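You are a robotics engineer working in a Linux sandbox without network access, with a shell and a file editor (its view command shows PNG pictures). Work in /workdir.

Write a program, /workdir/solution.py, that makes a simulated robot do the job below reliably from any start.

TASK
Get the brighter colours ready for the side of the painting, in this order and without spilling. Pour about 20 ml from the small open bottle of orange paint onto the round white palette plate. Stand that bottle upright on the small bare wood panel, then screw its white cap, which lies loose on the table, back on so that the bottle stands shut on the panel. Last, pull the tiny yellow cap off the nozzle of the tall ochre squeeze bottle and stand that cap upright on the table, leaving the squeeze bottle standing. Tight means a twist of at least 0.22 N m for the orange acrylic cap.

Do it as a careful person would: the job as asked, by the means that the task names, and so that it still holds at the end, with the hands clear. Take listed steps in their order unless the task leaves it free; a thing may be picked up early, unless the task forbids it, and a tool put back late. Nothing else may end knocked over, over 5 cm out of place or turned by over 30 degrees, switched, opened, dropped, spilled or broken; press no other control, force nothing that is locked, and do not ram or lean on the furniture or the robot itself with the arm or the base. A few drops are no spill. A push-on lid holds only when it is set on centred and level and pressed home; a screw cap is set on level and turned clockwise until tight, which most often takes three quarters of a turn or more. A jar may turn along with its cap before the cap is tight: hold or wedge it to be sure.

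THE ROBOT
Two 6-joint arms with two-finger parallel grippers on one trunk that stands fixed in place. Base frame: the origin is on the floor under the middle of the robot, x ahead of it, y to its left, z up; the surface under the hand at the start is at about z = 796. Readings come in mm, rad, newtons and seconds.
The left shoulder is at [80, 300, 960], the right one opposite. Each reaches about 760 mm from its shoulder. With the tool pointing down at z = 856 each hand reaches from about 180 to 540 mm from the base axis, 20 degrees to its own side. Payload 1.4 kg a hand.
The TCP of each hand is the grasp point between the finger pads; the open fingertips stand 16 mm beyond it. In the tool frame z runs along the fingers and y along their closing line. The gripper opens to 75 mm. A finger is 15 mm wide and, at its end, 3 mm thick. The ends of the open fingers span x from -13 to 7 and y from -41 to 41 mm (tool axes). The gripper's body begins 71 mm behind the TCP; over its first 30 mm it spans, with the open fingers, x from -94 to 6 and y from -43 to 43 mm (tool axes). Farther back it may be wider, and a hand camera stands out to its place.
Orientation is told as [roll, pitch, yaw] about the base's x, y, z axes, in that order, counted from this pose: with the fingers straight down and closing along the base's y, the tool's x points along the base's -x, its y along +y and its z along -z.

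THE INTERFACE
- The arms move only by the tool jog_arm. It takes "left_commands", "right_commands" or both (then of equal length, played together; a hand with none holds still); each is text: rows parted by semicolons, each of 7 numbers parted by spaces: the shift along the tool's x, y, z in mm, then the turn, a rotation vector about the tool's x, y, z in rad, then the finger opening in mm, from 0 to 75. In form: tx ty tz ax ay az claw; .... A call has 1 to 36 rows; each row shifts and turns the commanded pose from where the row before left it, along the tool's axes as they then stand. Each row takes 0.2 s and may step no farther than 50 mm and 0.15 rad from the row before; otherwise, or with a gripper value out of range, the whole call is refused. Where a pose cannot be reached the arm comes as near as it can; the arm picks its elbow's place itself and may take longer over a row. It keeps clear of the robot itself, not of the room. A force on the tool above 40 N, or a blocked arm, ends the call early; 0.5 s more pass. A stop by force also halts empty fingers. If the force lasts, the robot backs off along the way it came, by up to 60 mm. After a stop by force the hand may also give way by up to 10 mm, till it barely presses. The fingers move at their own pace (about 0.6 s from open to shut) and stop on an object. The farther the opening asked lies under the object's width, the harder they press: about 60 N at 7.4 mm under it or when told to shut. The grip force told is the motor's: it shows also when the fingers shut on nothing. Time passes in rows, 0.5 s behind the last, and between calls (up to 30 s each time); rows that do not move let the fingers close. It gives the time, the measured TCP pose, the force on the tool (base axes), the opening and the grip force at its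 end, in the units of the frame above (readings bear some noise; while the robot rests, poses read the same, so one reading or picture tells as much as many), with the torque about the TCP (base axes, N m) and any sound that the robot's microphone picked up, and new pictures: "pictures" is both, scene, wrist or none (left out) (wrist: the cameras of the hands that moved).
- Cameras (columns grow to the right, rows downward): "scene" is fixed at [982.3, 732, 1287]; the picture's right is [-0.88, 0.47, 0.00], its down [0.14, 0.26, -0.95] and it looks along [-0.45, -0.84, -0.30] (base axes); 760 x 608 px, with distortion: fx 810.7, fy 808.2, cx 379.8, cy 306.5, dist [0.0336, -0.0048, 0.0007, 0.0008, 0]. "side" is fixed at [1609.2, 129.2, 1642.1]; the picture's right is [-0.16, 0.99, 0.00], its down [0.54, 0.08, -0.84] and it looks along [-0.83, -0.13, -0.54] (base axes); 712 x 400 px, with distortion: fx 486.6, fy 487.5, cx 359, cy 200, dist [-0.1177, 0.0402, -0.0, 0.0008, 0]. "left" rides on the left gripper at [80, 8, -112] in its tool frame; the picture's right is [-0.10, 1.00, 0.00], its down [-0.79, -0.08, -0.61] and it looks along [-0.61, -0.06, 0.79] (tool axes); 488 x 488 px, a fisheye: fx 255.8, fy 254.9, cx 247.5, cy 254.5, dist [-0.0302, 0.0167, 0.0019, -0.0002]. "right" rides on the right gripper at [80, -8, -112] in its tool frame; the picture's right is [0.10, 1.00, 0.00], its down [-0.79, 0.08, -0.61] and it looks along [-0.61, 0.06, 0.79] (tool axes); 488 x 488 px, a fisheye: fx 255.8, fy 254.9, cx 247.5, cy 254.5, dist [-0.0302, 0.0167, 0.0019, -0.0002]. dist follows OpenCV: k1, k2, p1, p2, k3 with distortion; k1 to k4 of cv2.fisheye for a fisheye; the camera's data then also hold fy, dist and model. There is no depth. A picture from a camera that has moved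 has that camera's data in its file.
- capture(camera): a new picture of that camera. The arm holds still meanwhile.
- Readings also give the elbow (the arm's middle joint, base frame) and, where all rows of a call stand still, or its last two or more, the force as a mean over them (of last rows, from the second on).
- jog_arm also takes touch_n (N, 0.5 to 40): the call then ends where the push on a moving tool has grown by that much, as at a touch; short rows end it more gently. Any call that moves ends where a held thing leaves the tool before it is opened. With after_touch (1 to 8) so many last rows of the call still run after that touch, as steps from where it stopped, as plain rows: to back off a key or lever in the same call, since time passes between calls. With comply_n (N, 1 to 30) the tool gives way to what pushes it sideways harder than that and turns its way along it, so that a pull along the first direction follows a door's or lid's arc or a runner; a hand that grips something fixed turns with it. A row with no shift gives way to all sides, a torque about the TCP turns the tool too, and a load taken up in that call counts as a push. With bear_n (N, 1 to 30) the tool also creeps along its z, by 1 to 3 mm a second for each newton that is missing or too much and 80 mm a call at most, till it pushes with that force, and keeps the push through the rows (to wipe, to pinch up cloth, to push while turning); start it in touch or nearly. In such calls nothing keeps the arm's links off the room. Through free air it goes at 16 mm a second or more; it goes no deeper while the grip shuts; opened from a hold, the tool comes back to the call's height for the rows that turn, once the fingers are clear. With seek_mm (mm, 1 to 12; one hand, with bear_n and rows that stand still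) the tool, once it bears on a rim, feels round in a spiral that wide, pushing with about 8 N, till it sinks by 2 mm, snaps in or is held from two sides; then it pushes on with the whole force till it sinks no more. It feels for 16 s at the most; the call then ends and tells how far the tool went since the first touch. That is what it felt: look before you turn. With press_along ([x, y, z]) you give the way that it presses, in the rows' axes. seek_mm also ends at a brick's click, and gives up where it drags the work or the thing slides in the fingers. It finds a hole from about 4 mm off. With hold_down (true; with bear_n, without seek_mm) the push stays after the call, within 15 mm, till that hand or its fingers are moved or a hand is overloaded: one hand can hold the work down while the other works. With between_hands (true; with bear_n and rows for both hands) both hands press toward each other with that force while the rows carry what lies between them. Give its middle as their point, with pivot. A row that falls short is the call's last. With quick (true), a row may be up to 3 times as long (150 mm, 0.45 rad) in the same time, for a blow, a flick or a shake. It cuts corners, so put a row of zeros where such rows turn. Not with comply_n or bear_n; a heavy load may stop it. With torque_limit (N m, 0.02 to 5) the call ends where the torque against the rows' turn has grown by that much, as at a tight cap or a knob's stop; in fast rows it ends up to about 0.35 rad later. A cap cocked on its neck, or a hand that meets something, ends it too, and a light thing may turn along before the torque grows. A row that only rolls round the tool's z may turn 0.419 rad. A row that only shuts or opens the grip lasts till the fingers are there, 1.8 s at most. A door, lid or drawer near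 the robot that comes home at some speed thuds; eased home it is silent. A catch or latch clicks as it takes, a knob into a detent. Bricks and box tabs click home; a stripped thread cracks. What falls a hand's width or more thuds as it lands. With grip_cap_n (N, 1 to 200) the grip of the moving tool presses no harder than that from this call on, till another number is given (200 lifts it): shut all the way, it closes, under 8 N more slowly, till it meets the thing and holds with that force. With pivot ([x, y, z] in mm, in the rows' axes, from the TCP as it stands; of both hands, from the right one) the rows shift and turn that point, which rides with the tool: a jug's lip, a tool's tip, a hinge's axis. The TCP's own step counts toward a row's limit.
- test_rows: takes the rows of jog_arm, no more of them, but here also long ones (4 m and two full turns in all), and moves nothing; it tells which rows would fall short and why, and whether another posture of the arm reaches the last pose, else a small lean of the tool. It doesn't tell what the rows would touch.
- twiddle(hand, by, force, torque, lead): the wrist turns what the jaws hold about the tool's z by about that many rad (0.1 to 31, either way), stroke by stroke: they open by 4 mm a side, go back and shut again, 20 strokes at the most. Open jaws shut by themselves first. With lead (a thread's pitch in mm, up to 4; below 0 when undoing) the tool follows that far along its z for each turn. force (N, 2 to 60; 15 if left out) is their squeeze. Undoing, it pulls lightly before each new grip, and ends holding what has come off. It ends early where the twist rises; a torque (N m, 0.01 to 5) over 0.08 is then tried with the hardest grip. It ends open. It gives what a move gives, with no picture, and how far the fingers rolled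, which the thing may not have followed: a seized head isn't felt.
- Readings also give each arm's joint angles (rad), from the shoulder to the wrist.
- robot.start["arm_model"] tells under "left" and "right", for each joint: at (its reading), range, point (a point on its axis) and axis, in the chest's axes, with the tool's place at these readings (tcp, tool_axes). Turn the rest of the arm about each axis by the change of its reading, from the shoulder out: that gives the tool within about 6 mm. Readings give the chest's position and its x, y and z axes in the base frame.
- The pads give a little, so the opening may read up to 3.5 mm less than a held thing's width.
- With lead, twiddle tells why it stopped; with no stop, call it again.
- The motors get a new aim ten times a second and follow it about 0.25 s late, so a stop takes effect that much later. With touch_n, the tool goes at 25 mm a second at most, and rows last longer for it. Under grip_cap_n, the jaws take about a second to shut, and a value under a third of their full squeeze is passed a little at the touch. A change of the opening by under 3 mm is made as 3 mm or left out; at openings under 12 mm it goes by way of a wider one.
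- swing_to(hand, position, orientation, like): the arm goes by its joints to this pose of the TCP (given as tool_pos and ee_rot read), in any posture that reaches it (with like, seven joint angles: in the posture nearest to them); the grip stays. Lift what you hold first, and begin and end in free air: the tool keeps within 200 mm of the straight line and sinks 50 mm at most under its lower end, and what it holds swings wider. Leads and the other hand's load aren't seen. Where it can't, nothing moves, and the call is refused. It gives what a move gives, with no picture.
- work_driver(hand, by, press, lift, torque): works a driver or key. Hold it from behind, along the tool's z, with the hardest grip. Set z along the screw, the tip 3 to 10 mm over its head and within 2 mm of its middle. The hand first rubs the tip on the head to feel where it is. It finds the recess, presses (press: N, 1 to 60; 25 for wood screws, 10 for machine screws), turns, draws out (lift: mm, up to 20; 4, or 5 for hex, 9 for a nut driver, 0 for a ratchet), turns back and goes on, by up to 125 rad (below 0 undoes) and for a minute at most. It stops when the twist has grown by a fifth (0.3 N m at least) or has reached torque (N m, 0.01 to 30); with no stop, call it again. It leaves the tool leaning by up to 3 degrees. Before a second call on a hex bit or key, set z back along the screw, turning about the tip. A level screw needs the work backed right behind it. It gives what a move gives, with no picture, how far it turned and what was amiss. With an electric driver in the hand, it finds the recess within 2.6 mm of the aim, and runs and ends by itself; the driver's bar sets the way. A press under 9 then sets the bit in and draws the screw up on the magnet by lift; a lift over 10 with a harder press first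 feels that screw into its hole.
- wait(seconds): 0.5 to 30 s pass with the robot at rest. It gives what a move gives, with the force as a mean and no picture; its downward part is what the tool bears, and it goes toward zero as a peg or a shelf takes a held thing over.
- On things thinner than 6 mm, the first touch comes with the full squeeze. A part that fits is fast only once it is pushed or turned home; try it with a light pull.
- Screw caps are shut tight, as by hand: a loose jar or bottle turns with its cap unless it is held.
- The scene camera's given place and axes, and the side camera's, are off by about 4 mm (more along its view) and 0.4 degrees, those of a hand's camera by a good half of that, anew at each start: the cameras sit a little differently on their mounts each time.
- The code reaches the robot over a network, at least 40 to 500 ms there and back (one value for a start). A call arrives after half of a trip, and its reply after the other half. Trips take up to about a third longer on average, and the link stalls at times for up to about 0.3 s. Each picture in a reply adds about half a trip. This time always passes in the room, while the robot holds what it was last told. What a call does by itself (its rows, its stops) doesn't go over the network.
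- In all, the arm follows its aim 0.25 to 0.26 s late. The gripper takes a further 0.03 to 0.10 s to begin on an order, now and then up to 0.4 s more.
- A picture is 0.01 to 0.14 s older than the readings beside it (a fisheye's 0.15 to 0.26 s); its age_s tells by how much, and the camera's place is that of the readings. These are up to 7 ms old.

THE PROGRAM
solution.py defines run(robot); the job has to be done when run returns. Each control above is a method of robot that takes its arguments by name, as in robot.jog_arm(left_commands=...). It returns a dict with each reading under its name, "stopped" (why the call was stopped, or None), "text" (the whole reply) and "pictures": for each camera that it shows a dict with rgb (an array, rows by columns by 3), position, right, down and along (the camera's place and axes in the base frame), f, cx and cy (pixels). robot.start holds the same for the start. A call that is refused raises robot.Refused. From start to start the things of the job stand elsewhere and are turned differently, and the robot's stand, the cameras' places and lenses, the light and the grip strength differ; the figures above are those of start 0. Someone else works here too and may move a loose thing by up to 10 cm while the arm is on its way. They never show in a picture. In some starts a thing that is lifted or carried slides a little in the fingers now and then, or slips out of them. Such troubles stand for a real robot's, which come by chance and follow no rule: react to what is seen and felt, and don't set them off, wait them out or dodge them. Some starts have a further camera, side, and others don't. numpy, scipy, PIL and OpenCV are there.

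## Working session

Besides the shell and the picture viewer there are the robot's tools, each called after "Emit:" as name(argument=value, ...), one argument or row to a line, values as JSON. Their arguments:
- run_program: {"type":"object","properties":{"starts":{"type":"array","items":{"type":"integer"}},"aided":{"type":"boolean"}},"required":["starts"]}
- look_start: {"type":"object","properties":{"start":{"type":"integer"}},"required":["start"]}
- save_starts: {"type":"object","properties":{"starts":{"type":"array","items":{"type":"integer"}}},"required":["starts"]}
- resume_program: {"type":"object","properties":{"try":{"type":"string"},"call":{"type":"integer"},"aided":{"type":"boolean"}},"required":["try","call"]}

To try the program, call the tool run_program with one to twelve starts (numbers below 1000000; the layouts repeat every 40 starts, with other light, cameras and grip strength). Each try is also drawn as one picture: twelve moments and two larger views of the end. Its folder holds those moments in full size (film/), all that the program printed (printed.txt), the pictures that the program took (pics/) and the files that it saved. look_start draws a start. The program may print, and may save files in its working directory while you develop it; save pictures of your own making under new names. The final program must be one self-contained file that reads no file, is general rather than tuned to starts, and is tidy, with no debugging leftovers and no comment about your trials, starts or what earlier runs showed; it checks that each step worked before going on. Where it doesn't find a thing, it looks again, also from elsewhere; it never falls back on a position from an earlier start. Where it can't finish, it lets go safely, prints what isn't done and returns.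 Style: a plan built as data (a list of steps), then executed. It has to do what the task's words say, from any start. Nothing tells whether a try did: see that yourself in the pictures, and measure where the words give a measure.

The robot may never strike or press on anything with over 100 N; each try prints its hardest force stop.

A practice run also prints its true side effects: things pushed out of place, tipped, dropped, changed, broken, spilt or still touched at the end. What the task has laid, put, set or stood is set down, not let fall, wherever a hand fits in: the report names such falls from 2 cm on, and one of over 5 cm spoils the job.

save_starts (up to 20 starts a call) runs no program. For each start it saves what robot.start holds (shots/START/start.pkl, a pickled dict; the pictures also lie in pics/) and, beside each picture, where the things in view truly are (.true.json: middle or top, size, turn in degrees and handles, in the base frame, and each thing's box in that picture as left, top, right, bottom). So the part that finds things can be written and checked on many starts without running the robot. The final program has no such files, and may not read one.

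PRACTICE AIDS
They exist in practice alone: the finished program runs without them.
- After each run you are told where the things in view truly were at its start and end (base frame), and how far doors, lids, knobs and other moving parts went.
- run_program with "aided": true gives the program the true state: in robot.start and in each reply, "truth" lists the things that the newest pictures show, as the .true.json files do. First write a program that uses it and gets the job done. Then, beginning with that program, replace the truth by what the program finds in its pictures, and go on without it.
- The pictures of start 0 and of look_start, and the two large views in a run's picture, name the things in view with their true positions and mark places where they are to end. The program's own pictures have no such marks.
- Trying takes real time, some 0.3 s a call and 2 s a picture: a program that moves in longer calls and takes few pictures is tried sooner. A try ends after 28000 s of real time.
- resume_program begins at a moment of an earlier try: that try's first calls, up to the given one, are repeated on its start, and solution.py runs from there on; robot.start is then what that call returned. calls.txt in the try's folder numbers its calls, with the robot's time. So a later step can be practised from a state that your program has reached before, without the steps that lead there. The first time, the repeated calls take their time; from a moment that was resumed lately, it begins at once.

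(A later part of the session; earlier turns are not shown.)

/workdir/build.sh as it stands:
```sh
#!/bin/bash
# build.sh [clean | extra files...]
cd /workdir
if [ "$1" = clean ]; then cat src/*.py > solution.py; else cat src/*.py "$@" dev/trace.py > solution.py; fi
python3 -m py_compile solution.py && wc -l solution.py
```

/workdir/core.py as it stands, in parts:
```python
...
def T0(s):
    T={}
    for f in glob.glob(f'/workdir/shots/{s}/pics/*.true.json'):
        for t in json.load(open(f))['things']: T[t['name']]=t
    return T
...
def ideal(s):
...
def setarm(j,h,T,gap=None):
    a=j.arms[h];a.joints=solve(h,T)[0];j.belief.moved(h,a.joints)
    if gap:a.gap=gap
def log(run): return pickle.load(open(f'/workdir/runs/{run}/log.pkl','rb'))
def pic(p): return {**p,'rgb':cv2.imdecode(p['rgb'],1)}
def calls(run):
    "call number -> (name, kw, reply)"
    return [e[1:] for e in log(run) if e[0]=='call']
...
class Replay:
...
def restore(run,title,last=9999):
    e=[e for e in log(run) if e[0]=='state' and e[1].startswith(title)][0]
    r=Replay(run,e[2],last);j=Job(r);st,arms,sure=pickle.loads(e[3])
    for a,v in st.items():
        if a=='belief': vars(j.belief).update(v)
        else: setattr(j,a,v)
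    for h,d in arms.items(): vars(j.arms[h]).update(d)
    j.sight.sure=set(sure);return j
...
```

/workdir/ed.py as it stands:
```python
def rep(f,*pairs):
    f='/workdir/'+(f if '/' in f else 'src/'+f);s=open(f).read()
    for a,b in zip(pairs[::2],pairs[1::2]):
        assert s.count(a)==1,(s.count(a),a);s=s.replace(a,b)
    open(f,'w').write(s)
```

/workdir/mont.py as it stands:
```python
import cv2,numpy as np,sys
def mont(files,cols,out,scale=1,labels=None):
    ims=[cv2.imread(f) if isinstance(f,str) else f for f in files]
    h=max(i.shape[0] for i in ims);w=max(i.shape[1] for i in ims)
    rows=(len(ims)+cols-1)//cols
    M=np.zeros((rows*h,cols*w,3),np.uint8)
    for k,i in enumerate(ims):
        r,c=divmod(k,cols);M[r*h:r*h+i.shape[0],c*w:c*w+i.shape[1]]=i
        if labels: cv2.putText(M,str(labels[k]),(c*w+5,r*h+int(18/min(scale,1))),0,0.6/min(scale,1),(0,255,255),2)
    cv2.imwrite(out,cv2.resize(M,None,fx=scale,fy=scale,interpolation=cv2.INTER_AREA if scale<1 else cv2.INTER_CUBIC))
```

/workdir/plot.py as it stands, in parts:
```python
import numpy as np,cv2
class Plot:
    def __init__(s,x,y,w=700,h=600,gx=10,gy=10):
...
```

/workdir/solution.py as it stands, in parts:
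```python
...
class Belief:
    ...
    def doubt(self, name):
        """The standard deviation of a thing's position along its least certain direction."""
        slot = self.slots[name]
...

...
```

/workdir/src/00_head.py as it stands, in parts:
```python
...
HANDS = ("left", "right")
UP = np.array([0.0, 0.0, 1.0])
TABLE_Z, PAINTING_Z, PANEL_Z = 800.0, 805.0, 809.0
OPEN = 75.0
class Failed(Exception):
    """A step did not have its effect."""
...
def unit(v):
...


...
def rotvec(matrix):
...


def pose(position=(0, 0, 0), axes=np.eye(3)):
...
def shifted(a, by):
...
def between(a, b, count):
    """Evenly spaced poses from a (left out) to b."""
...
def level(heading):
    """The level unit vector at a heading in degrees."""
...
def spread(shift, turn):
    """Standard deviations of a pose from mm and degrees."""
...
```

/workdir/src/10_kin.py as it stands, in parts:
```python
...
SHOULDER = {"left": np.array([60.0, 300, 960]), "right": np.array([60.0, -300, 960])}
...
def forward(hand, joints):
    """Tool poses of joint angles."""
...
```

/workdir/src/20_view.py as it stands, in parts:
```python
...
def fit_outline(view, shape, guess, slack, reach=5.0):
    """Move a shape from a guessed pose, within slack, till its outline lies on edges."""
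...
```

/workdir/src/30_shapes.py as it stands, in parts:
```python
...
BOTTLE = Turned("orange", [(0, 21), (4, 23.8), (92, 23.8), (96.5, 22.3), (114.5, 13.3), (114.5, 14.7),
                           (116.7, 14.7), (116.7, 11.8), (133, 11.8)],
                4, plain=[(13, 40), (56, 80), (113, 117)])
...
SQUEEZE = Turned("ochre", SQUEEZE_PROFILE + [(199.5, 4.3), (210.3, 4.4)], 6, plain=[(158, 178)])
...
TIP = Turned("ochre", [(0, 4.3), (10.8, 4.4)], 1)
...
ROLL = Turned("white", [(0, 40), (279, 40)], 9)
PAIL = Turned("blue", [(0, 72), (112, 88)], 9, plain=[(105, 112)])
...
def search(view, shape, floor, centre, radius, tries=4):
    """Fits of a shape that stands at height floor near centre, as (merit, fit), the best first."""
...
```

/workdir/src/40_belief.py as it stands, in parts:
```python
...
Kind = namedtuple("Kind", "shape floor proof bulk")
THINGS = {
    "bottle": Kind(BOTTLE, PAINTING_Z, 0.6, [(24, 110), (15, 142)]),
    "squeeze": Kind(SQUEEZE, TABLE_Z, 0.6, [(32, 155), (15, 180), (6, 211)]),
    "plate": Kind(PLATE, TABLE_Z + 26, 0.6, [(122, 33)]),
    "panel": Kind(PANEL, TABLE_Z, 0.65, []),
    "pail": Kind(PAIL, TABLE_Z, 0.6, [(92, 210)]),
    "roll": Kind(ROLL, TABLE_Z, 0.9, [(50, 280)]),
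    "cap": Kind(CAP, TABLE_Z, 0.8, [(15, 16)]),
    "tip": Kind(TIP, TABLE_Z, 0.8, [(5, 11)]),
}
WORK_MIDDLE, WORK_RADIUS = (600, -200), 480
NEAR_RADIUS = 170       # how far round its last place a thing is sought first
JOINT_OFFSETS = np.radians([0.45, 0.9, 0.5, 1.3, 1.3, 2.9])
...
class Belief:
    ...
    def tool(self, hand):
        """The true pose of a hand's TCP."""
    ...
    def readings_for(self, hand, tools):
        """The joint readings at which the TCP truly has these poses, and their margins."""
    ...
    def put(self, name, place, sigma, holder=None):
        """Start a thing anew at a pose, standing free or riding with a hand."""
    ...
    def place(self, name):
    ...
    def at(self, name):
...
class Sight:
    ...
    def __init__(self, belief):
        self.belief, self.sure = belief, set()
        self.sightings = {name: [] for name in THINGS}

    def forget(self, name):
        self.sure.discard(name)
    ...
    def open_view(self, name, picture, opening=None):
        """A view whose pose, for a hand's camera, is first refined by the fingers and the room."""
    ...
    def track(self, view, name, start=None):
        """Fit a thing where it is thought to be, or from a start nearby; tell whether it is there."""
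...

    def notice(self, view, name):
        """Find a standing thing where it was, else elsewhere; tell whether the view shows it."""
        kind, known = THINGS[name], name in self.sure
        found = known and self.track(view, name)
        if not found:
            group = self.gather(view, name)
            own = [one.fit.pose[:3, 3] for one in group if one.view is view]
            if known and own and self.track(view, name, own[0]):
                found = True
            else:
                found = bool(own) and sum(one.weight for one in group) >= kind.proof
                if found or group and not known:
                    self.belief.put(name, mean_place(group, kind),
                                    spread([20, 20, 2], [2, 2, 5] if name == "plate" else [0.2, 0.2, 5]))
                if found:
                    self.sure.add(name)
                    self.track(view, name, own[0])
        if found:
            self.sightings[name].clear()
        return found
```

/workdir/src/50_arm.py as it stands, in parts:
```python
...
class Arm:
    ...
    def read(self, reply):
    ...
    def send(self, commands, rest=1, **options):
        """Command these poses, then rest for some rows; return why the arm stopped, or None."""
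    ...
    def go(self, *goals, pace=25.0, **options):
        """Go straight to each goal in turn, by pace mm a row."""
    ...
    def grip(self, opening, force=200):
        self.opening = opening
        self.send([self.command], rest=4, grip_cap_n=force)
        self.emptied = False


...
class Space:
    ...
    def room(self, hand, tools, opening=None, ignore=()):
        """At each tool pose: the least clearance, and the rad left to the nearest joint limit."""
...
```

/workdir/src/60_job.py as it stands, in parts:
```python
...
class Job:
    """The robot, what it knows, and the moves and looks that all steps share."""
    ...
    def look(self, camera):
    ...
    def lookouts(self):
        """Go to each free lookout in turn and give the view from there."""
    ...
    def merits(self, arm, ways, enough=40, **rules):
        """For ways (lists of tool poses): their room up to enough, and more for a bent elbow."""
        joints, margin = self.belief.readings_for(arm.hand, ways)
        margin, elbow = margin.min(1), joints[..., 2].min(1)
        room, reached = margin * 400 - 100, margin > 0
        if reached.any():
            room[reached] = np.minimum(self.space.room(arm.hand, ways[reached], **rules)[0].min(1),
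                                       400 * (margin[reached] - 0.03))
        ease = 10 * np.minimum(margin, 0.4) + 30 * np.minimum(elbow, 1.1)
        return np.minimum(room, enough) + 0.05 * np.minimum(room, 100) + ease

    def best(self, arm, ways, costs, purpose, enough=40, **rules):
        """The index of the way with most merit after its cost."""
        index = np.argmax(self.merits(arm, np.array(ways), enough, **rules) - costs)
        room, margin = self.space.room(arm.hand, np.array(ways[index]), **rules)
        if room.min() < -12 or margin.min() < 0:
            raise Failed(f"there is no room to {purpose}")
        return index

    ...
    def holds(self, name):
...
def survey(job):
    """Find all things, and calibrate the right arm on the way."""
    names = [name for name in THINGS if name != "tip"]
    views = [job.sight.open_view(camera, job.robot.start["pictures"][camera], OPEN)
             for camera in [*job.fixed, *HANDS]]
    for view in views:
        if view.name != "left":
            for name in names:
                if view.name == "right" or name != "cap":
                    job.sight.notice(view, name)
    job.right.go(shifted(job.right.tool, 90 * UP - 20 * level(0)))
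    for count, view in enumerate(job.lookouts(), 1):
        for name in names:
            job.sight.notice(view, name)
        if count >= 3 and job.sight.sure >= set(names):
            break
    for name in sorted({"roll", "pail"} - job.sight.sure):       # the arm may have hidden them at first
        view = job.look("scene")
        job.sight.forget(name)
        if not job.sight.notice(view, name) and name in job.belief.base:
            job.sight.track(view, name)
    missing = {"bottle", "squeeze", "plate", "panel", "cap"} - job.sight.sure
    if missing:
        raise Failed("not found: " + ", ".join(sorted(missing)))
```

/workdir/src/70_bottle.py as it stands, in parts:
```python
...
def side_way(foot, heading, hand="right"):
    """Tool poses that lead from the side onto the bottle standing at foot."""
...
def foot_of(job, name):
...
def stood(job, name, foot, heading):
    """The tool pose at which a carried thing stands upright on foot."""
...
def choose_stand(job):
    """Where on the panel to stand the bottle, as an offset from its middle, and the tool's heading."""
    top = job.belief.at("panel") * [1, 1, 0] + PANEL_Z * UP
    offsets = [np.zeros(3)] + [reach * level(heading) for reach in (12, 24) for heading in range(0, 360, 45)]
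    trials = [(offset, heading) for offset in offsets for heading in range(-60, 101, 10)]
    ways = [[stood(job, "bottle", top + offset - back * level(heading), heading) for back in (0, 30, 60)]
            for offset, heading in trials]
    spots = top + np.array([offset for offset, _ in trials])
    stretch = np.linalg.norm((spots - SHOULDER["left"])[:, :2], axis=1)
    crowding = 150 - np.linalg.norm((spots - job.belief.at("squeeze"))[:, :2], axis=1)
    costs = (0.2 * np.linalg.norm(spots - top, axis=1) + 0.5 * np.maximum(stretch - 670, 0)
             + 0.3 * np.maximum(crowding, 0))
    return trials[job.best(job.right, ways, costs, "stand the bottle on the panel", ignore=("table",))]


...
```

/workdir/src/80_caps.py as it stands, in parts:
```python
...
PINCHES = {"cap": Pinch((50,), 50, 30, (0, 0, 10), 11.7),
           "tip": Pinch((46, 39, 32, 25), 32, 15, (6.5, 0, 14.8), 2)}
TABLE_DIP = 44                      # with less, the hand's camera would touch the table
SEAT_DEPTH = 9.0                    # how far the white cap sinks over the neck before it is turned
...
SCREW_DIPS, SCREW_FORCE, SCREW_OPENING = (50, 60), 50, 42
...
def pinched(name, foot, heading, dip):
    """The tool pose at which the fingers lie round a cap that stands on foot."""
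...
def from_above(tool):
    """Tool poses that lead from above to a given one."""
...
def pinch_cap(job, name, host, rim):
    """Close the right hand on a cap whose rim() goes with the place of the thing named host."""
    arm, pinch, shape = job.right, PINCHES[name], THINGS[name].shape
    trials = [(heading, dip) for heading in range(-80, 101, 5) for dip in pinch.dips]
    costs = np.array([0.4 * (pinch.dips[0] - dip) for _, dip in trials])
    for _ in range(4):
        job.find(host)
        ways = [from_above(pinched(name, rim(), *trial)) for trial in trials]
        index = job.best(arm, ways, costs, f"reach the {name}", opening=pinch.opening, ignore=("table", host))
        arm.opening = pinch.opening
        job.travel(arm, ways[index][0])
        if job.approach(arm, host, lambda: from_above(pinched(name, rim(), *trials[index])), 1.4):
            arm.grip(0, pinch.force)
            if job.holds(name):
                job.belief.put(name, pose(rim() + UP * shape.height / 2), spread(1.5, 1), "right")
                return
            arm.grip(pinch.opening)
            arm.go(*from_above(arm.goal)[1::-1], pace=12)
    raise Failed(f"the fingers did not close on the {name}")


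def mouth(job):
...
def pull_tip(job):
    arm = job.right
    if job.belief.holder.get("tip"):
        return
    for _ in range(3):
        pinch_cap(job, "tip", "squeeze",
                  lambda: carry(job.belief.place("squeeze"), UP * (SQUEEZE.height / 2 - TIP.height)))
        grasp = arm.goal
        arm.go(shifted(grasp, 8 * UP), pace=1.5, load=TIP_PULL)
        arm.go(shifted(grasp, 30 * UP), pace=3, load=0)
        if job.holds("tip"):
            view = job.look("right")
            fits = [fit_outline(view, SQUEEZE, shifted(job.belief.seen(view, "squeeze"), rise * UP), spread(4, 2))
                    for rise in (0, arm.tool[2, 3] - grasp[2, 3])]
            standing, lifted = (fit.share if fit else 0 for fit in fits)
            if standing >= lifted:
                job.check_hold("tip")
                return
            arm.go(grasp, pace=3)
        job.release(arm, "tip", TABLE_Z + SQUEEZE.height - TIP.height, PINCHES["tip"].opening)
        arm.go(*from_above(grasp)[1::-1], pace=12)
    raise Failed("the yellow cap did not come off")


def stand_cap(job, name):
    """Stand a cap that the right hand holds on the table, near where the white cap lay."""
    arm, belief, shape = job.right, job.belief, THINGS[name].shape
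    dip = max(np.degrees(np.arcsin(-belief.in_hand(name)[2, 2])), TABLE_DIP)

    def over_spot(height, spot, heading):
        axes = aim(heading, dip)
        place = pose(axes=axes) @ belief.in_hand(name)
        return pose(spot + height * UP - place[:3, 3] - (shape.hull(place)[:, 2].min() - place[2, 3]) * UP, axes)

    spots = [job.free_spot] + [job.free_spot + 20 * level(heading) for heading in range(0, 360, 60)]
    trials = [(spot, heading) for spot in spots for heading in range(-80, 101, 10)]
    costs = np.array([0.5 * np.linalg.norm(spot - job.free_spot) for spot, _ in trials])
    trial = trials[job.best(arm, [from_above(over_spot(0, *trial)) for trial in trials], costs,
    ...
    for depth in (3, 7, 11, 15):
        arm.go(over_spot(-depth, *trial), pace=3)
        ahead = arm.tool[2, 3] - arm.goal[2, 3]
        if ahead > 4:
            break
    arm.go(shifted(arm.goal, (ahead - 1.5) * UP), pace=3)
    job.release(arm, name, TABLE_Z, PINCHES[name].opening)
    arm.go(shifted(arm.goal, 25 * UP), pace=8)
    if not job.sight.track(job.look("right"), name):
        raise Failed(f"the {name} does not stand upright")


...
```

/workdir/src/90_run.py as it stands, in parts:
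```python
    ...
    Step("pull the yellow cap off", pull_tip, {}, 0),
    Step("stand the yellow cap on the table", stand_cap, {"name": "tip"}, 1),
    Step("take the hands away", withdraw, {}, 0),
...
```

```bash
cd /workdir; cat t33.py; cat > e1.py <<'E'
from ed import rep
rep('60_job.py','''        return np.minimum(room, enough) + 0.05 * np.minimum(room, 100) + ease
''','''        return np.minimum(room, enough) + 0.05 * np.minimum(room, 100) + 3 * np.minimum(room - 8, 0) + ease
''',
'''        """For ways (lists of tool poses): their room up to enough, and more for a bent elbow."""''',
'''        """For ways (lists of tool poses): their room up to enough, much less if tight, more for a bent elbow."""''')
rep('50_arm.py','''        self.opening = opening
        self.send([self.command], rest=4, grip_cap_n=force)
''','''        """Move the fingers. The arm's lead is eased meanwhile, or their jolt would let it slide on."""
        self.opening = opening
        self.send(between(forward(self.hand, self.joints), self.command, 3)[:1], rest=4, grip_cap_n=force)
''')
rep('40_belief.py','''    "pail": Kind(PAIL, TABLE_Z, 0.6, [(92, 210)]),
    "roll": Kind(ROLL, TABLE_Z, 0.9, [(50, 280)]),
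''','''    "pail": Kind(PAIL, TABLE_Z, 0.7, [(92, 210)]),
    "roll": Kind(ROLL, TABLE_Z, 0.7, [(50, 280)]),
''',
'''WORK_MIDDLE, WORK_RADIUS = (600, -200), 480
''','''OBSTACLES = ("pail", "roll")
WORK_MIDDLE, WORK_RADIUS = (600, -200), 480
GROUND = np.mgrid[-WORK_RADIUS:WORK_RADIUS:4, -WORK_RADIUS:WORK_RADIUS:4].reshape(2, -1).T + WORK_MIDDLE
''',
'''        self.sightings = {name: [] for name in THINGS}
''','''        self.sightings = {name: [] for name in THINGS}
        self.votes = {name: np.zeros(len(GROUND)) for name in OBSTACLES}
''',
'''    def notice(self, view, name):''','''    def take_bearings(self, view):
        """Put the obstacles where most views' bearings cross: outlines hardly tell how far off they are."""
        view.pose = self.belief.camera(view)
        for name, votes in self.votes.items():
            kind, own = THINGS[name], 0
            middle = kind.floor + kind.shape.height / 2
            for merit, fit in search(view, kind.shape, kind.floor, WORK_MIDDLE, WORK_RADIUS):
                if abs(fit.pose[2, 3] - middle) < 30:
                    along, off = unit((fit.pose[:3, 3] - view.eye)[:2]), GROUND - fit.pose[:2, 3]
                    misses = (off @ along / 110) ** 2 + (off @ [-along[1], along[0]] / 15) ** 2
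                    own = np.maximum(own, max(merit - 0.8, 0) * np.exp(-misses / 2))
            votes += own
            if votes.max() > 0.1:
                self.belief.put(name, pose([*GROUND[votes.argmax()], middle]), spread(20 / max(votes.max(), 1), 1))
            if votes.max() > kind.proof:
                self.sure.add(name)

    def notice(self, view, name):''')
rep('60_job.py','''    names = [name for name in THINGS if name != "tip"]
    views = [job.sight.open_view(camera, job.robot.start["pictures"][camera], OPEN)
             for camera in [*job.fixed, *HANDS]]
    for view in views:
        if view.name != "left":
            for name in names:
                if view.name == "right" or name != "cap":
                    job.sight.notice(view, name)
    job.right.go(shifted(job.right.tool, 90 * UP - 20 * level(0)))
    for count, view in enumerate(job.lookouts(), 1):
        for name in names:
            job.sight.notice(view, name)
        if count >= 3 and job.sight.sure >= set(names):
            break
    for name in sorted({"roll", "pail"} - job.sight.sure):       # the arm may have hidden them at first
        view = job.look("scene")
        job.sight.forget(name)
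        if not job.sight.notice(view, name) and name in job.belief.base:
            job.sight.track(view, name)
    missing = {"bottle", "squeeze", "plate", "panel", "cap"} - job.sight.sure
''','''    sight, names = job.sight, ("bottle", "squeeze", "plate", "panel", "cap")

    def study(view):
        for name in names:
            if view.name == "right" or name != "cap":
                sight.notice(view, name)
        sight.take_bearings(view)

    views = {camera: sight.open_view(camera, job.robot.start["pictures"][camera], OPEN)
             for camera in [*job.fixed, *HANDS]}
    for camera in [*job.fixed, "right"]:
        study(views[camera])
    job.right.go(shifted(job.right.tool, 90 * UP - 20 * level(0)))
    for count, view in enumerate(job.lookouts(), 1):
        study(view)
        if count == 3:
            sight.take_bearings(job.look("scene"))      # the arm may have hidden things at first
        if count >= 3 and sight.sure >= {*names, *OBSTACLES}:
            break
    missing = set(names) - sight.sure
''')
rep('80_caps.py','''(6.5, 0, 14.8), 2)}''','''(6.5, 0, 14.8), 2.7)}''',
'''            if job.holds(name):
                job.belief.put(name''','''            if job.holds(name) and abs(arm.tool[2, 3] - pinched(name, rim(), *trials[index])[2, 3]) < 2.3:
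                job.belief.put(name''',
'''    arm = job.right
    if job.belief.holder.get("tip"):
        return
    for _ in range(3):''','''    arm = job.right
    for _ in range(3):''',
'''    arm, belief, shape = job.right, job.belief, THINGS[name].shape
    dip = max(''','''    arm, belief, shape = job.right, job.belief, THINGS[name].shape
    if not belief.holder[name]:
        raise Failed(f"the {name} is no longer in the hand")
    dip = max(''',
'''    if not job.sight.track(job.look("right"), name):
        raise Failed(f"the {name} does not stand upright")
''','''    view = job.look("right")
    fit = fit_outline(view, shape, belief.place(name), spread(4, 2), 6)
    if not fit or fit.share < 0.65 or np.linalg.norm(fit.pose[:3, 3] - belief.at(name)) > 15:
        raise Failed(f"the {name} is not seen standing upright")
''')
rep('90_run.py','''{"name": "tip"}, 1)''','''{"name": "tip"}, 0)''')
rep('70_bottle.py','crowding = 150 -','crowding = 185 -')
E
python3 e1.py; cat > t45.py <<'E'
from core import *
for d in sorted(glob.glob('runs/02[234]*/log.pkl')):
    R=d.split('/')[1];L=log(R)
    b=[e[2] for e in L if e[0]=='state' and e[1].startswith('take the hands')]
    if not b or not [e for e in L if e[0]=='state' and e[1].startswith('stand the y')]: continue
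    C=calls(R);j=restore(R,'stand the yellow');n=b[0]
    j.right.read(C[n-2][2]);at=j.belief.at('tip');j.right.read(C[n-1][2])
    v=j.sight.open_view('right',pic(C[n][2]['pictures']['right']),32)
    g=pose([*at[:2],805.4]);s=''
    for sl in (4,2):
        f=fit_outline(v,TIP,g,spread(sl,2),6)
        s+=' share %.2f %s'%(f.share,(f.pose[:3,3]-g[:3,3]).round(1)) if f else ' none'
    print(R,s)
E
python3 t45.py
```

```text
from core import *
import multiprocessing as mp
def one(s):
    j=ideal(s);b=j.belief
    # bottle in the right hand
    T=side_way(foot_of(j,'bottle'),30)[2];setarm(j,'right',T,47);b.put('bottle',b.place('bottle'),spread(1,1),'right')
    off,h=choose_stand(j);foot=b.at('panel')*[1,1,0]+off+PANEL_Z*UP
    b.put('bottle',pose(foot+UP*66.5),spread(2,1))
    for p,hh,d in LOOKOUTS:
        t=pose(p,aim(hh,d));r,m=j.space.room('right',t)
        if r>35 and m>.1: setarm(j,'right',t,75);break
    H=range(-100,101,5);W=[side_way(foot,x,'left') for x in H];k=j.best(j.left,W,.25*np.array(H),'x',opening=OPEN,ignore=("table","bottle"))
    setarm(j,'left',W[k][2],47);lr,lm=j.space.room('left',np.array(W[k]),OPEN,("table","bottle"))
    dip,f,l=choose_stroke(j)
    ways=np.array([pinched('cap',mouth(j)-9*UP,x,dip) for x in range(f,l-1,-5)]);r,m=j.space.room('right',ways,42,("table","bottle","cap","left"));q=b.readings_for('right',ways)[0]
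    T=pinched('cap',foot_of(j,'cap'),0,50);setarm(j,'right',T,29);b.put('cap',b.place('cap'),spread(1,1),'right')
    hs=free_headings(j);W=np.array([[stood(j,'cap',mouth(j)+z*UP,x) for z in(30,-9)] for x in hs]);k2=np.argmax(j.merits(j.right,W,enough=20,ignore=("table","bottle","left"))+.15*np.array(hs));r2,m2=j.space.room('right',W[k2],ignore=("table","bottle","left"))
    return '%2d spot %s off %d left %d (room %d m %.2f) | dip %d %d..%d room %d m %.2f elbow %.2f | seat %d room %d m %.2f'%(s,foot[:2].round(),np.linalg.norm(off),H[k],lr.min(),lm.min(),dip,f,l,r.min(),m.min(),q[:,2].min(),hs[k2],r2.min(),m2.min())
with mp.Pool(2) as p:
    for x in p.imap(one,(0,5,9,13,24,36,38,22)): print(x)
022_start110  share 1.00 [ 3.6  0.1 -1. ] share 1.00 [ 1.3  0.  -0. ]
022_start113  share 0.92 [ 2.1  3.9 -0.8] share 0.92 [0.7 1.3 0.5]
022_start116  share 1.00 [ 3.1  0.6 -1.4] share 1.00 [ 1.3  1.2 -0.7]
022_start118  share 1.00 [ 3.2  0.2 -1.5] share 1.00 [ 1.   0.1 -0.6]
022_start142  share 1.00 [ 3.9 -0.9 -0.1] share 1.00 [ 1.7 -0.3  0.8]
023_start105  share 0.92 [ 3.7 12.1 -5.5] share 0.90 [ 1.1  4.  -2.1]
023_start110  share 1.00 [ 3.9  2.2 -0.2] share 1.00 [1.6 2.1 0.7]
023_start113  share 1.00 [ 5.5 10.5 -5.3] share 0.95 [ 1.8  3.4 -1.9]
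023_start118  share 1.00 [ 5.1 -0.9 -0.7] share 1.00 [ 2.1 -1.   0.6]
023_start147  share 0.95 [ 4.5 10.5 -5.1] share 0.95 [ 1.   3.5 -1.9]
024_start202  share 0.54 [-2.6  0.   5.3] share 0.43 [-2.7 -0.4 -2.6]
024_start218  share 0.98 [ 3.5 -0.4 -2.1] share 0.97 [ 1.  -0.6 -1.2]
024_start220  share 1.00 [ 2.  -1.6 -0.3] share 1.00 [ 0.6 -1.2  0.2]
024_start223  share 1.00 [ 3.1 -0.5 -1.5] share 0.98 [ 1.1  0.  -0.6]
024_start226  share 1.00 [ 0.3  1.  -1.6] share 1.00 [-0.2  0.3 -1.2]
024_start229  share 1.00 [ 1.6 -0.3 -1. ] share 1.00 [ 1.  -0.8 -0.7]
024_start231  share 1.00 [ 2.8 -4.1 -1.1] share 1.00 [ 0.7 -3.9 -0.3]
024_start234  share 1.00 [ 0.9  2.1 -1.9] share 1.00 [-0.1  0.8 -1.3]
024_start235  share 1.00 [ 7.  11.3 -5.5] share 1.00 [ 2.8  3.7 -1.9]
024_start239  share 1.00 [ 1.1  4.5 -1.2] share 1.00 [-0.6  2.8 -0.3]
```

```bash
cd /workdir; cat > e1.py <<'E'
from ed import rep
rep('80_caps.py','''spread(4, 2), 6)
    if not fit or fit.share < 0.65 or np.linalg.norm(fit.pose[:3, 3] - belief.at(name)) > 15:''','''spread(2, 2), 6)
    if not fit or fit.share < 0.7:''')
E
python3 e1.py; python3 t33.py; cat > t46.py <<'E'
"tip reach and tip stand over layouts"
from core import *
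import multiprocessing as mp
def one(s):
    j=ideal(s);b=j.belief
    b.put('bottle',pose(b.at('panel')*[1,1,0]+(PANEL_Z+66.5)*UP),spread(2,1));spot=b.at('cap')*[1,1,0]+800*UP
    b.put('cap',pose(mouth(j)),spread(2,1))
    setarm(j,'left',j.left_home)
    pinch=PINCHES['tip'];rim=b.at('squeeze')+UP*(SQUEEZE.height/2-TIP.height)
    trials = [(heading, dip) for heading in range(-80, 101, 5) for dip in pinch.dips]
    costs = np.array([0.4 * (pinch.dips[0] - dip) for _, dip in trials])
    ways = np.array([from_above(pinched('tip', rim, *trial)) for trial in trials]);kw=dict(opening=32,ignore=('table','squeeze'))
    k=np.argmax(j.merits(j.right,ways,**kw)-costs);r,m=j.space.room('right',ways[k],**kw)
    hs=range(-80,101,10);W=np.array([from_above(pinched('tip',spot,h,45)) for h in hs]);kw=dict(opening=32,ignore=('table',));k2=np.argmax(j.merits(j.right,W,**kw));r2,m2=j.space.room('right',W[k2],**kw)
    return '%2d tip %s room %d m %.2f | stand h %d room %d m %.2f'%(s,trials[k],r.min(),m.min(),hs[k2],r2.min(),m2.min())
with mp.Pool(2) as p:
    for x in p.imap(one,range(40)):
        print(x)
E
python3 t46.py | sort -k7 -n | awk 'NR<=8'; python3 t46.py | sort -k14 -n | awk 'NR<=5'
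```

```text
 0 spot [ 405. -190.] off 24 left -90 (room 42 m 0.66) | dip 60 95..35 room 75 m 0.33 elbow 1.58 | seat 85 room 85 m 0.34
 5 spot [ 491. -226.] off 24 left -85 (room 52 m 0.62) | dip 50 80..40 room 81 m 0.36 elbow 1.30 | seat 70 room 88 m 0.41
 9 spot [ 510. -188.] off 24 left -90 (room 71 m 0.55) | dip 50 80..35 room 78 m 0.40 elbow 1.19 | seat 75 room 85 m 0.34
13 spot [ 454. -210.] off 24 left -100 (room 66 m 0.45) | dip 60 90..25 room 43 m 0.27 elbow 1.35 | seat 75 room 60 m 0.41
24 spot [ 550. -194.] off 24 left -85 (room 44 m 0.30) | dip 60 65..40 room 6 m 0.35 elbow 0.90 | seat 50 room 20 m 0.66
36 spot [ 553. -159.] off 24 left -80 (room 70 m 0.63) | dip 50 70..45 room 49 m 0.52 elbow 1.04 | seat 55 room 82 m 0.62
38 spot [ 510. -196.] off 24 left -85 (room 60 m 0.66) | dip 50 80..40 room 49 m 0.38 elbow 1.19 | seat 70 room 73 m 0.43
22 spot [ 499. -224.] off 24 left -80 (room 50 m 0.67) | dip 50 80..45 room 71 m 0.35 elbow 1.24 | seat 70 room 95 m 0.40
 0 tip (35, 46) room 90 m 0.59 | stand h 70 room 69 m 0.48
 1 tip (-35, 32) room 31 m 0.65 | stand h 70 room 76 m 0.48
 2 tip (-20, 46) room 62 m 0.58 | stand h 60 room 70 m 0.55
 3 tip (-20, 46) room 51 m 0.69 | stand h -10 room 32 m 0.60
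 4 tip (-5, 46) room 65 m 0.62 | stand h 70 room 74 m 0.48
 5 tip (-30, 32) room 39 m 0.72 | stand h 60 room 66 m 0.61
 6 tip (-25, 46) room 45 m 0.61 | stand h 60 room 62 m 0.39
 7 tip (-30, 39) room 40 m 0.64 | stand h 60 room 66 m 0.73
13 tip (-15, 46) room 57 m 0.71 | stand h -10 room 24 m 0.60
28 tip (-15, 46) room 38 m 0.69 | stand h 20 room 26 m 0.65
31 tip (-10, 46) room 50 m 0.67 | stand h -10 room 26 m 0.79
18 tip (-5, 46) room 51 m 0.68 | stand h -20 room 29 m 0.83
30 tip (-20, 46) room 53 m 0.63 | stand h 0 room 31 m 0.80
```

```bash
cd /workdir; cat > e1.py <<'E'
from ed import rep
rep('70_bottle.py','''    crowding = 185 - np.linalg.norm((spots - job.belief.at("squeeze"))[:, :2], axis=1)
    costs = (0.2 * np.linalg.norm(spots - top, axis=1) + 0.5 * np.maximum(stretch - 670, 0)
             + 0.3 * np.maximum(crowding, 0))
''','''    screwing = np.array([[pinched("cap", spot + (BOTTLE.height - SEAT_DEPTH) * UP, heading, max(SCREW_DIPS))
                          for heading in (40, 50, 60)] for spot in spots])
    crowding = 35 - job.space.room("right", screwing, SCREW_OPENING, ignore=("table",))[0].min(1)
    costs = (0.2 * np.linalg.norm(spots - top, axis=1) + 0.5 * np.maximum(stretch - 670, 0)
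             + np.maximum(crowding, 0))
''')
E
python3 e1.py; sed -i 's/(0,5,9,13,24,36,38,22)/range(40)/' t33.py; python3 t33.py | cut -c1-130; python3 t46.py | grep '^24'
```

```text
 0 spot [ 429. -190.] off 0 left -70 (room 44 m 0.84) | dip 60 100..55 room 53 m 0.22 elbow 1.40 | seat 80 room 65 m 0.40
 1 spot [ 465. -189.] off 0 left -100 (room 71 m 0.42) | dip 50 90..25 room 66 m 0.30 elbow 1.33 | seat 80 room 80 m 0.35
 2 spot [ 440. -235.] off 0 left -95 (room 47 m 0.59) | dip 60 90..30 room 61 m 0.26 elbow 1.43 | seat 75 room 66 m 0.37
 3 spot [ 440. -235.] off 0 left -100 (room 60 m 0.50) | dip 60 90..25 room 60 m 0.26 elbow 1.43 | seat 75 room 79 m 0.37
 4 spot [ 440. -185.] off 0 left -95 (room 45 m 0.52) | dip 60 95..30 room 58 m 0.27 elbow 1.38 | seat 80 room 64 m 0.40
 5 spot [ 491. -226.] off 24 left -85 (room 52 m 0.62) | dip 50 80..40 room 81 m 0.36 elbow 1.30 | seat 70 room 88 m 0.41
 6 spot [ 409. -275.] off 24 left -95 (room 42 m 0.65) | dip 60 90..30 room 99 m 0.23 elbow 1.57 | seat 70 room 103 m 0.37
 7 spot [ 440. -185.] off 0 left -100 (room 54 m 0.43) | dip 50 90..25 room 76 m 0.36 elbow 1.49 | seat 80 room 82 m 0.40
 8 spot [ 457. -183.] off 0 left -100 (room 65 m 0.41) | dip 50 90..25 room 76 m 0.33 elbow 1.39 | seat 80 room 88 m 0.38
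 9 spot [ 527. -181.] off 24 left -85 (room 68 m 0.61) | dip 50 75..40 room 69 m 0.47 elbow 1.16 | seat 65 room 77 m 0.50
10 spot [ 473. -218.] off 24 left -90 (room 52 m 0.63) | dip 50 85..35 room 62 m 0.32 elbow 1.34 | seat 75 room 70 m 0.36
11 spot [ 472. -194.] off 0 left -95 (room 61 m 0.50) | dip 50 90..30 room 57 m 0.27 elbow 1.28 | seat 75 room 74 m 0.42
12 spot [ 480. -185.] off 0 left -95 (room 65 m 0.48) | dip 50 85..30 room 77 m 0.38 elbow 1.32 | seat 75 room 85 m 0.42
13 spot [ 471. -227.] off 0 left -90 (room 52 m 0.64) | dip 60 90..35 room 22 m 0.21 elbow 1.23 | seat 70 room 54 m 0.44
14 spot [ 446. -201.] off 0 left -100 (room 59 m 0.45) | dip 50 90..25 room 74 m 0.32 elbow 1.44 | seat 80 room 88 m 0.35
15 spot [ 507. -209.] off 24 left -85 (room 60 m 0.61) | dip 50 80..40 room 64 m 0.36 elbow 1.20 | seat 70 room 89 m 0.41
16 spot [ 490. -185.] off 0 left -95 (room 65 m 0.47) | dip 50 85..30 room 61 m 0.35 elbow 1.25 | seat 75 room 67 m 0.40
17 spot [ 490. -185.] off 0 left -95 (room 49 m 0.47) | dip 50 85..30 room 51 m 0.35 elbow 1.25 | seat 75 room 58 m 0.40
18 spot [ 473. -186.] off 0 left -100 (room 76 m 0.41) | dip 50 90..25 room 54 m 0.29 elbow 1.28 | seat 75 room 90 m 0.43
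19 spot [ 504. -188.] off 0 left -90 (room 68 m 0.56) | dip 50 80..35 room 83 m 0.41 elbow 1.24 | seat 75 room 89 m 0.36
20 spot [ 490. -211.] off 24 left -90 (room 62 m 0.60) | dip 50 85..35 room 64 m 0.30 elbow 1.23 | seat 70 room 99 m 0.44
21 spot [ 459. -174.] off 0 left -100 (room 65 m 0.40) | dip 60 90..25 room 66 m 0.31 elbow 1.31 | seat 80 room 75 m 0.39
22 spot [ 499. -224.] off 24 left -80 (room 50 m 0.67) | dip 50 80..45 room 71 m 0.35 elbow 1.24 | seat 70 room 95 m 0.40
23 spot [ 490. -185.] off 0 left -95 (room 72 m 0.47) | dip 50 85..30 room 56 m 0.35 elbow 1.25 | seat 75 room 80 m 0.40
24 spot [ 550. -194.] off 24 left -85 (room 44 m 0.30) | dip 60 65..40 room 6 m 0.35 elbow 0.90 | seat 50 room 20 m 0.66
25 spot [ 440. -185.] off 0 left -70 (room 42 m 0.85) | dip 60 100..55 room 56 m 0.20 elbow 1.33 | seat 80 room 69 m 0.40
26 spot [ 451. -186.] off 0 left -100 (room 61 m 0.42) | dip 50 90..25 room 73 m 0.34 elbow 1.42 | seat 80 room 78 m 0.38
27 spot [ 434. -244.] off 0 left -95 (room 46 m 0.61) | dip 60 85..30 room 79 m 0.32 elbow 1.50 | seat 75 room 82 m 0.35
28 spot [ 459. -217.] off 0 left -95 (room 56 m 0.55) | dip 60 90..30 room 52 m 0.25 elbow 1.32 | seat 75 room 61 m 0.39
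29 spot [ 473. -218.] off 24 left -90 (room 52 m 0.63) | dip 50 85..35 room 66 m 0.32 elbow 1.34 | seat 75 room 74 m 0.36
30 spot [ 500. -212.] off 24 left -85 (room 56 m 0.64) | dip 50 80..40 room 58 m 0.37 elbow 1.25 | seat 70 room 82 m 0.42
31 spot [ 507. -195.] off 12 left -85 (room 57 m 0.66) | dip 50 80..40 room 48 m 0.39 elbow 1.21 | seat 70 room 71 m 0.44
32 spot [ 480. -200.] off 0 left -95 (room 40 m 0.50) | dip 50 85..30 room 60 m 0.35 elbow 1.31 | seat 75 room 69 m 0.39
33 spot [ 423. -268.] off 24 left -95 (room 41 m 0.61) | dip 60 90..30 room 60 m 0.23 elbow 1.50 | seat 70 room 70 m 0.38
34 spot [ 467. -235.] off 0 left -90 (room 51 m 0.64) | dip 50 85..35 room 69 m 0.29 elbow 1.36 | seat 75 room 80 m 0.33
35 spot [ 436. -246.] off 0 left -90 (room 44 m 0.71) | dip 60 90..35 room 61 m 0.25 elbow 1.45 | seat 75 room 71 m 0.34
36 spot [ 553. -159.] off 24 left -80 (room 70 m 0.63) | dip 50 70..45 room 49 m 0.52 elbow 1.04 | seat 55 room 82 m 0.62
37 spot [ 473. -218.] off 24 left -90 (room 52 m 0.63) | dip 50 85..35 room 69 m 0.32 elbow 1.34 | seat 75 room 78 m 0.36
38 spot [ 510. -196.] off 24 left -85 (room 60 m 0.66) | dip 50 80..40 room 49 m 0.38 elbow 1.19 | seat 70 room 73 m 0.43
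39 spot [ 473. -218.] off 24 left -90 (room 52 m 0.63) | dip 50 85..35 room 60 m 0.32 elbow 1.34 | seat 75 room 69 m 0.36
24 tip (-70, 25) room 2 m 0.06 | stand h -10 room 72 m 0.69
```

```bash
cd /workdir; cat > t47.py <<'E'
from core import *
j=ideal(24);b=j.belief
T=side_way(foot_of(j,'bottle'),30)[2];setarm(j,'right',T,47);b.put('bottle',b.place('bottle'),spread(1,1),'right')
top=b.at('panel')*[1,1,0]+PANEL_Z*UP;print(top,b.at('squeeze'),b.at('roll'),np.degrees(rotvec(b.place('panel')[:3,:3])))
for r,h in [(0,0)]+[(r,h) for r in(24,32) for h in (45,90,135,180)]:
    spot=top+r*level(h)
    ways=np.array([[stood(j,'bottle',spot-back*level(x),x) for back in(0,30,60)] for x in range(-60,101,10)])
    m=j.merits(j.right,ways,ignore=('table',))
    s=''
    for dip in(60,65):
        W=np.array([pinched('cap',spot+124*UP,x,dip) for x in range(30,75,10)]);room,mg=j.space.room('right',W,42,('table',));q=b.readings_for('right',W)[0]
        s+=f' | {dip} {room.round()} elbow {q[:,2].min():.2f}'
    print(r,h,spot[:2].round(),'stretch %.0f'%np.linalg.norm((spot-SHOULDER['left'])[:2]),'stand merit %.0f'%m.max(),s)
j=ideal(24);b=j.belief;b.put('bottle',pose([550,-194,875.5]),spread(2,1));setarm(j,'left',j.left_home)
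rim=b.at('squeeze')+UP*(SQUEEZE.height/2-TIP.height)
for dip in (0,10,18,25,32,46,60,75,90):
    ways = np.array([from_above(pinched('tip', rim, h,dip)) for h in range(-100,101,10)]);r,m=j.space.room('right',ways,32,('table','squeeze'))
    print(dip,' '.join('%4d'%x if y>0.03 else '   .' for x,y in zip(r.min(1),m.min(1))))
print('  ',' '.join('%4d'%h for h in range(-100,101,10)))
j.left_home
for dip in (0,10,25,46,60):
    ways = np.array([from_above(pinched('tip', rim, h,dip)) for h in range(-100,101,10)]);r,m=j.space.room('left',ways,32,('table','squeeze','right'))
    print('L',dip,' '.join('%4d'%x if y>0.03 else '   .' for x,y in zip(r.min(1),m.min(1))))
E
python3 t47.py
```

```text
[ 550. -218.  809.] [ 488.   -355.    905.15] [ 387.  -391.   939.5] [ 0.  0. 13.]
0 0 [ 550. -218.] stretch 713 stand merit 76  | 60 [ 32.  21.  12. -10. -13.] elbow 0.82 | 65 [37. 27. 16. -0. -1.] elbow 0.67
24 45 [ 567. -201.] stretch 713 stand merit 79  | 60 [54. 41. 20.  6. 10.] elbow 0.56 | 65 [60. 45. 26. 15. 19.] elbow 0.24
24 90 [ 550. -194.] stretch 696 stand merit 78  | 60 [54. 42. 32. 12.  5.] elbow 0.82 | 65 [59. 48. 37. 20. 14.] elbow 0.65
24 135 [ 533. -201.] stretch 689 stand merit 67  | 60 [43. 28. 21. 13. -5.] elbow 1.00 | 65 [48. 34. 27. 18.  5.] elbow 0.88
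24 180 [ 526. -218.] stretch 697 stand merit 61  | 60 [ 25.  10.   3.   7. -17.] elbow 1.06 | 65 [29. 16. 10. 11. -5.] elbow 0.96
32 45 [ 573. -195.] stretch 713 stand merit 79  | 60 [62. 45. 24. 13. 18.] elbow 0.38 | 65 [68. 49. 31. 22. 26.] elbow 0.24
32 90 [ 550. -186.] stretch 690 stand merit 78  | 60 [62. 49. 39. 20. 12.] elbow 0.81 | 65 [67. 55. 44. 28. 21.] elbow 0.63
32 135 [ 527. -195.] stretch 681 stand merit 67  | 60 [48. 32. 23. 21.  1.] elbow 1.05 | 65 [52. 37. 29. 26. 10.] elbow 0.93
32 180 [ 518. -218.] stretch 691 stand merit 54  | 60 [ 24.   7.  -1.   1. -10.] elbow 1.13 | 65 [28. 13.  5.  7. -2.] elbow 1.03
0    .    .    .    .    3   -9  -23  -36  -47  -58  -76  -79  -63  -79  -75    .    .    .    .    .    .
10    .    .    .    .    0  -12  -24  -35  -45  -59  -62  -62  -60  -62  -62  -58    .    .    .    .    .
18    .    .    .    7   -4  -15  -25  -34  -44  -49  -49  -49  -49  -49  -49  -49    .    .    .    .    .
25    .    .    .    2   -7  -16  -25  -32  -39  -39  -39  -39  -39  -39  -39  -43    .    .    .    .    .
32    .    .    .    .   -9  -17  -24  -29  -31  -30  -29  -33  -39  -32  -29  -30    .    .    .    .    .
46    .    .    .    .  -12  -16  -18  -18  -17  -14  -19  -32  -37  -31  -17  -14    .    .    .    .    .
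60    .    .    .    .    .   -9   -7   -4   -3  -12  -21  -21  -21  -21    .    .    .    .    .    .    .
75    .    .    .    .    .    .    .    .    .    .    .    .    .    .    .    .    .    .    .    .    .
90    .    .    .    .    .    .    .    .    .    .    .    .    .    .    .    .    .    .    .    .    .
   -100  -90  -80  -70  -60  -50  -40  -30  -20  -10    0   10   20   30   40   50   60   70   80   90  100
L 0    .    .    .    .    .    .    .    .    .    .    .    .    .    .    .    .    .    .    .    .    .
L 10    .    .    .    .    .    .    .    .    .    .    .    .    .    .    .    .    .    .    .    .    .
L 25    .    .    .    .    .    .    .    .    .    .    .    .    .    .    .    .    .    .    .    .    .
L 46    .    .    .    .    .    .    .    .    .    .    .    .    .    .    .    .    .    .    .    .    .
L 60    .    .    .    .    .    .    .    .    .    .    .    .    .    .    .    .    .    .    .    .    .
```

```bash
cd /workdir; sed -i 's/if room.min() < -12 or/if room.min() < -20 or/' src/60_job.py; ./build.sh; python3 -c "import ast;ast.parse(open('solution.py').read())"; cat > t48.py <<'E'
"replay survey"
from core import *
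for R in sys.argv[1:]:
    j=Job(Replay(R,0,40));t=time.time()
    class RR(Replay):
        pass
    try: survey(j)
    except Stop as e: print('stop',e)
    print(R,(j.belief.at('roll')-T0(int(R.split('start')[1])%40)['paper towel roll']['centre']).round(),j.belief.doubt('roll').round(),(j.belief.at('pail')-j.belief.at('plate')).round(),j.sight.sure,'%.0fs'%(time.time()-t))
E
python3 t48.py 024_start224 024_start228 023_start104
```

```text
1891 solution.py
024_start224 [-11.  -5.   0.] 11.0 [-205.  -55.   31.] {'cap', 'bottle', 'panel', 'pail', 'roll', 'plate', 'squeeze'} 10s
024_start228 [-5. -9.  0.] 12.0 [  49. -200.   32.] {'cap', 'bottle', 'panel', 'pail', 'roll', 'plate', 'squeeze'} 9s
023_start104 [-7. -1.  0.] 15.0 [-204.  -53.   30.] {'cap', 'bottle', 'panel', 'pail', 'roll', 'plate', 'squeeze'} 10s
```

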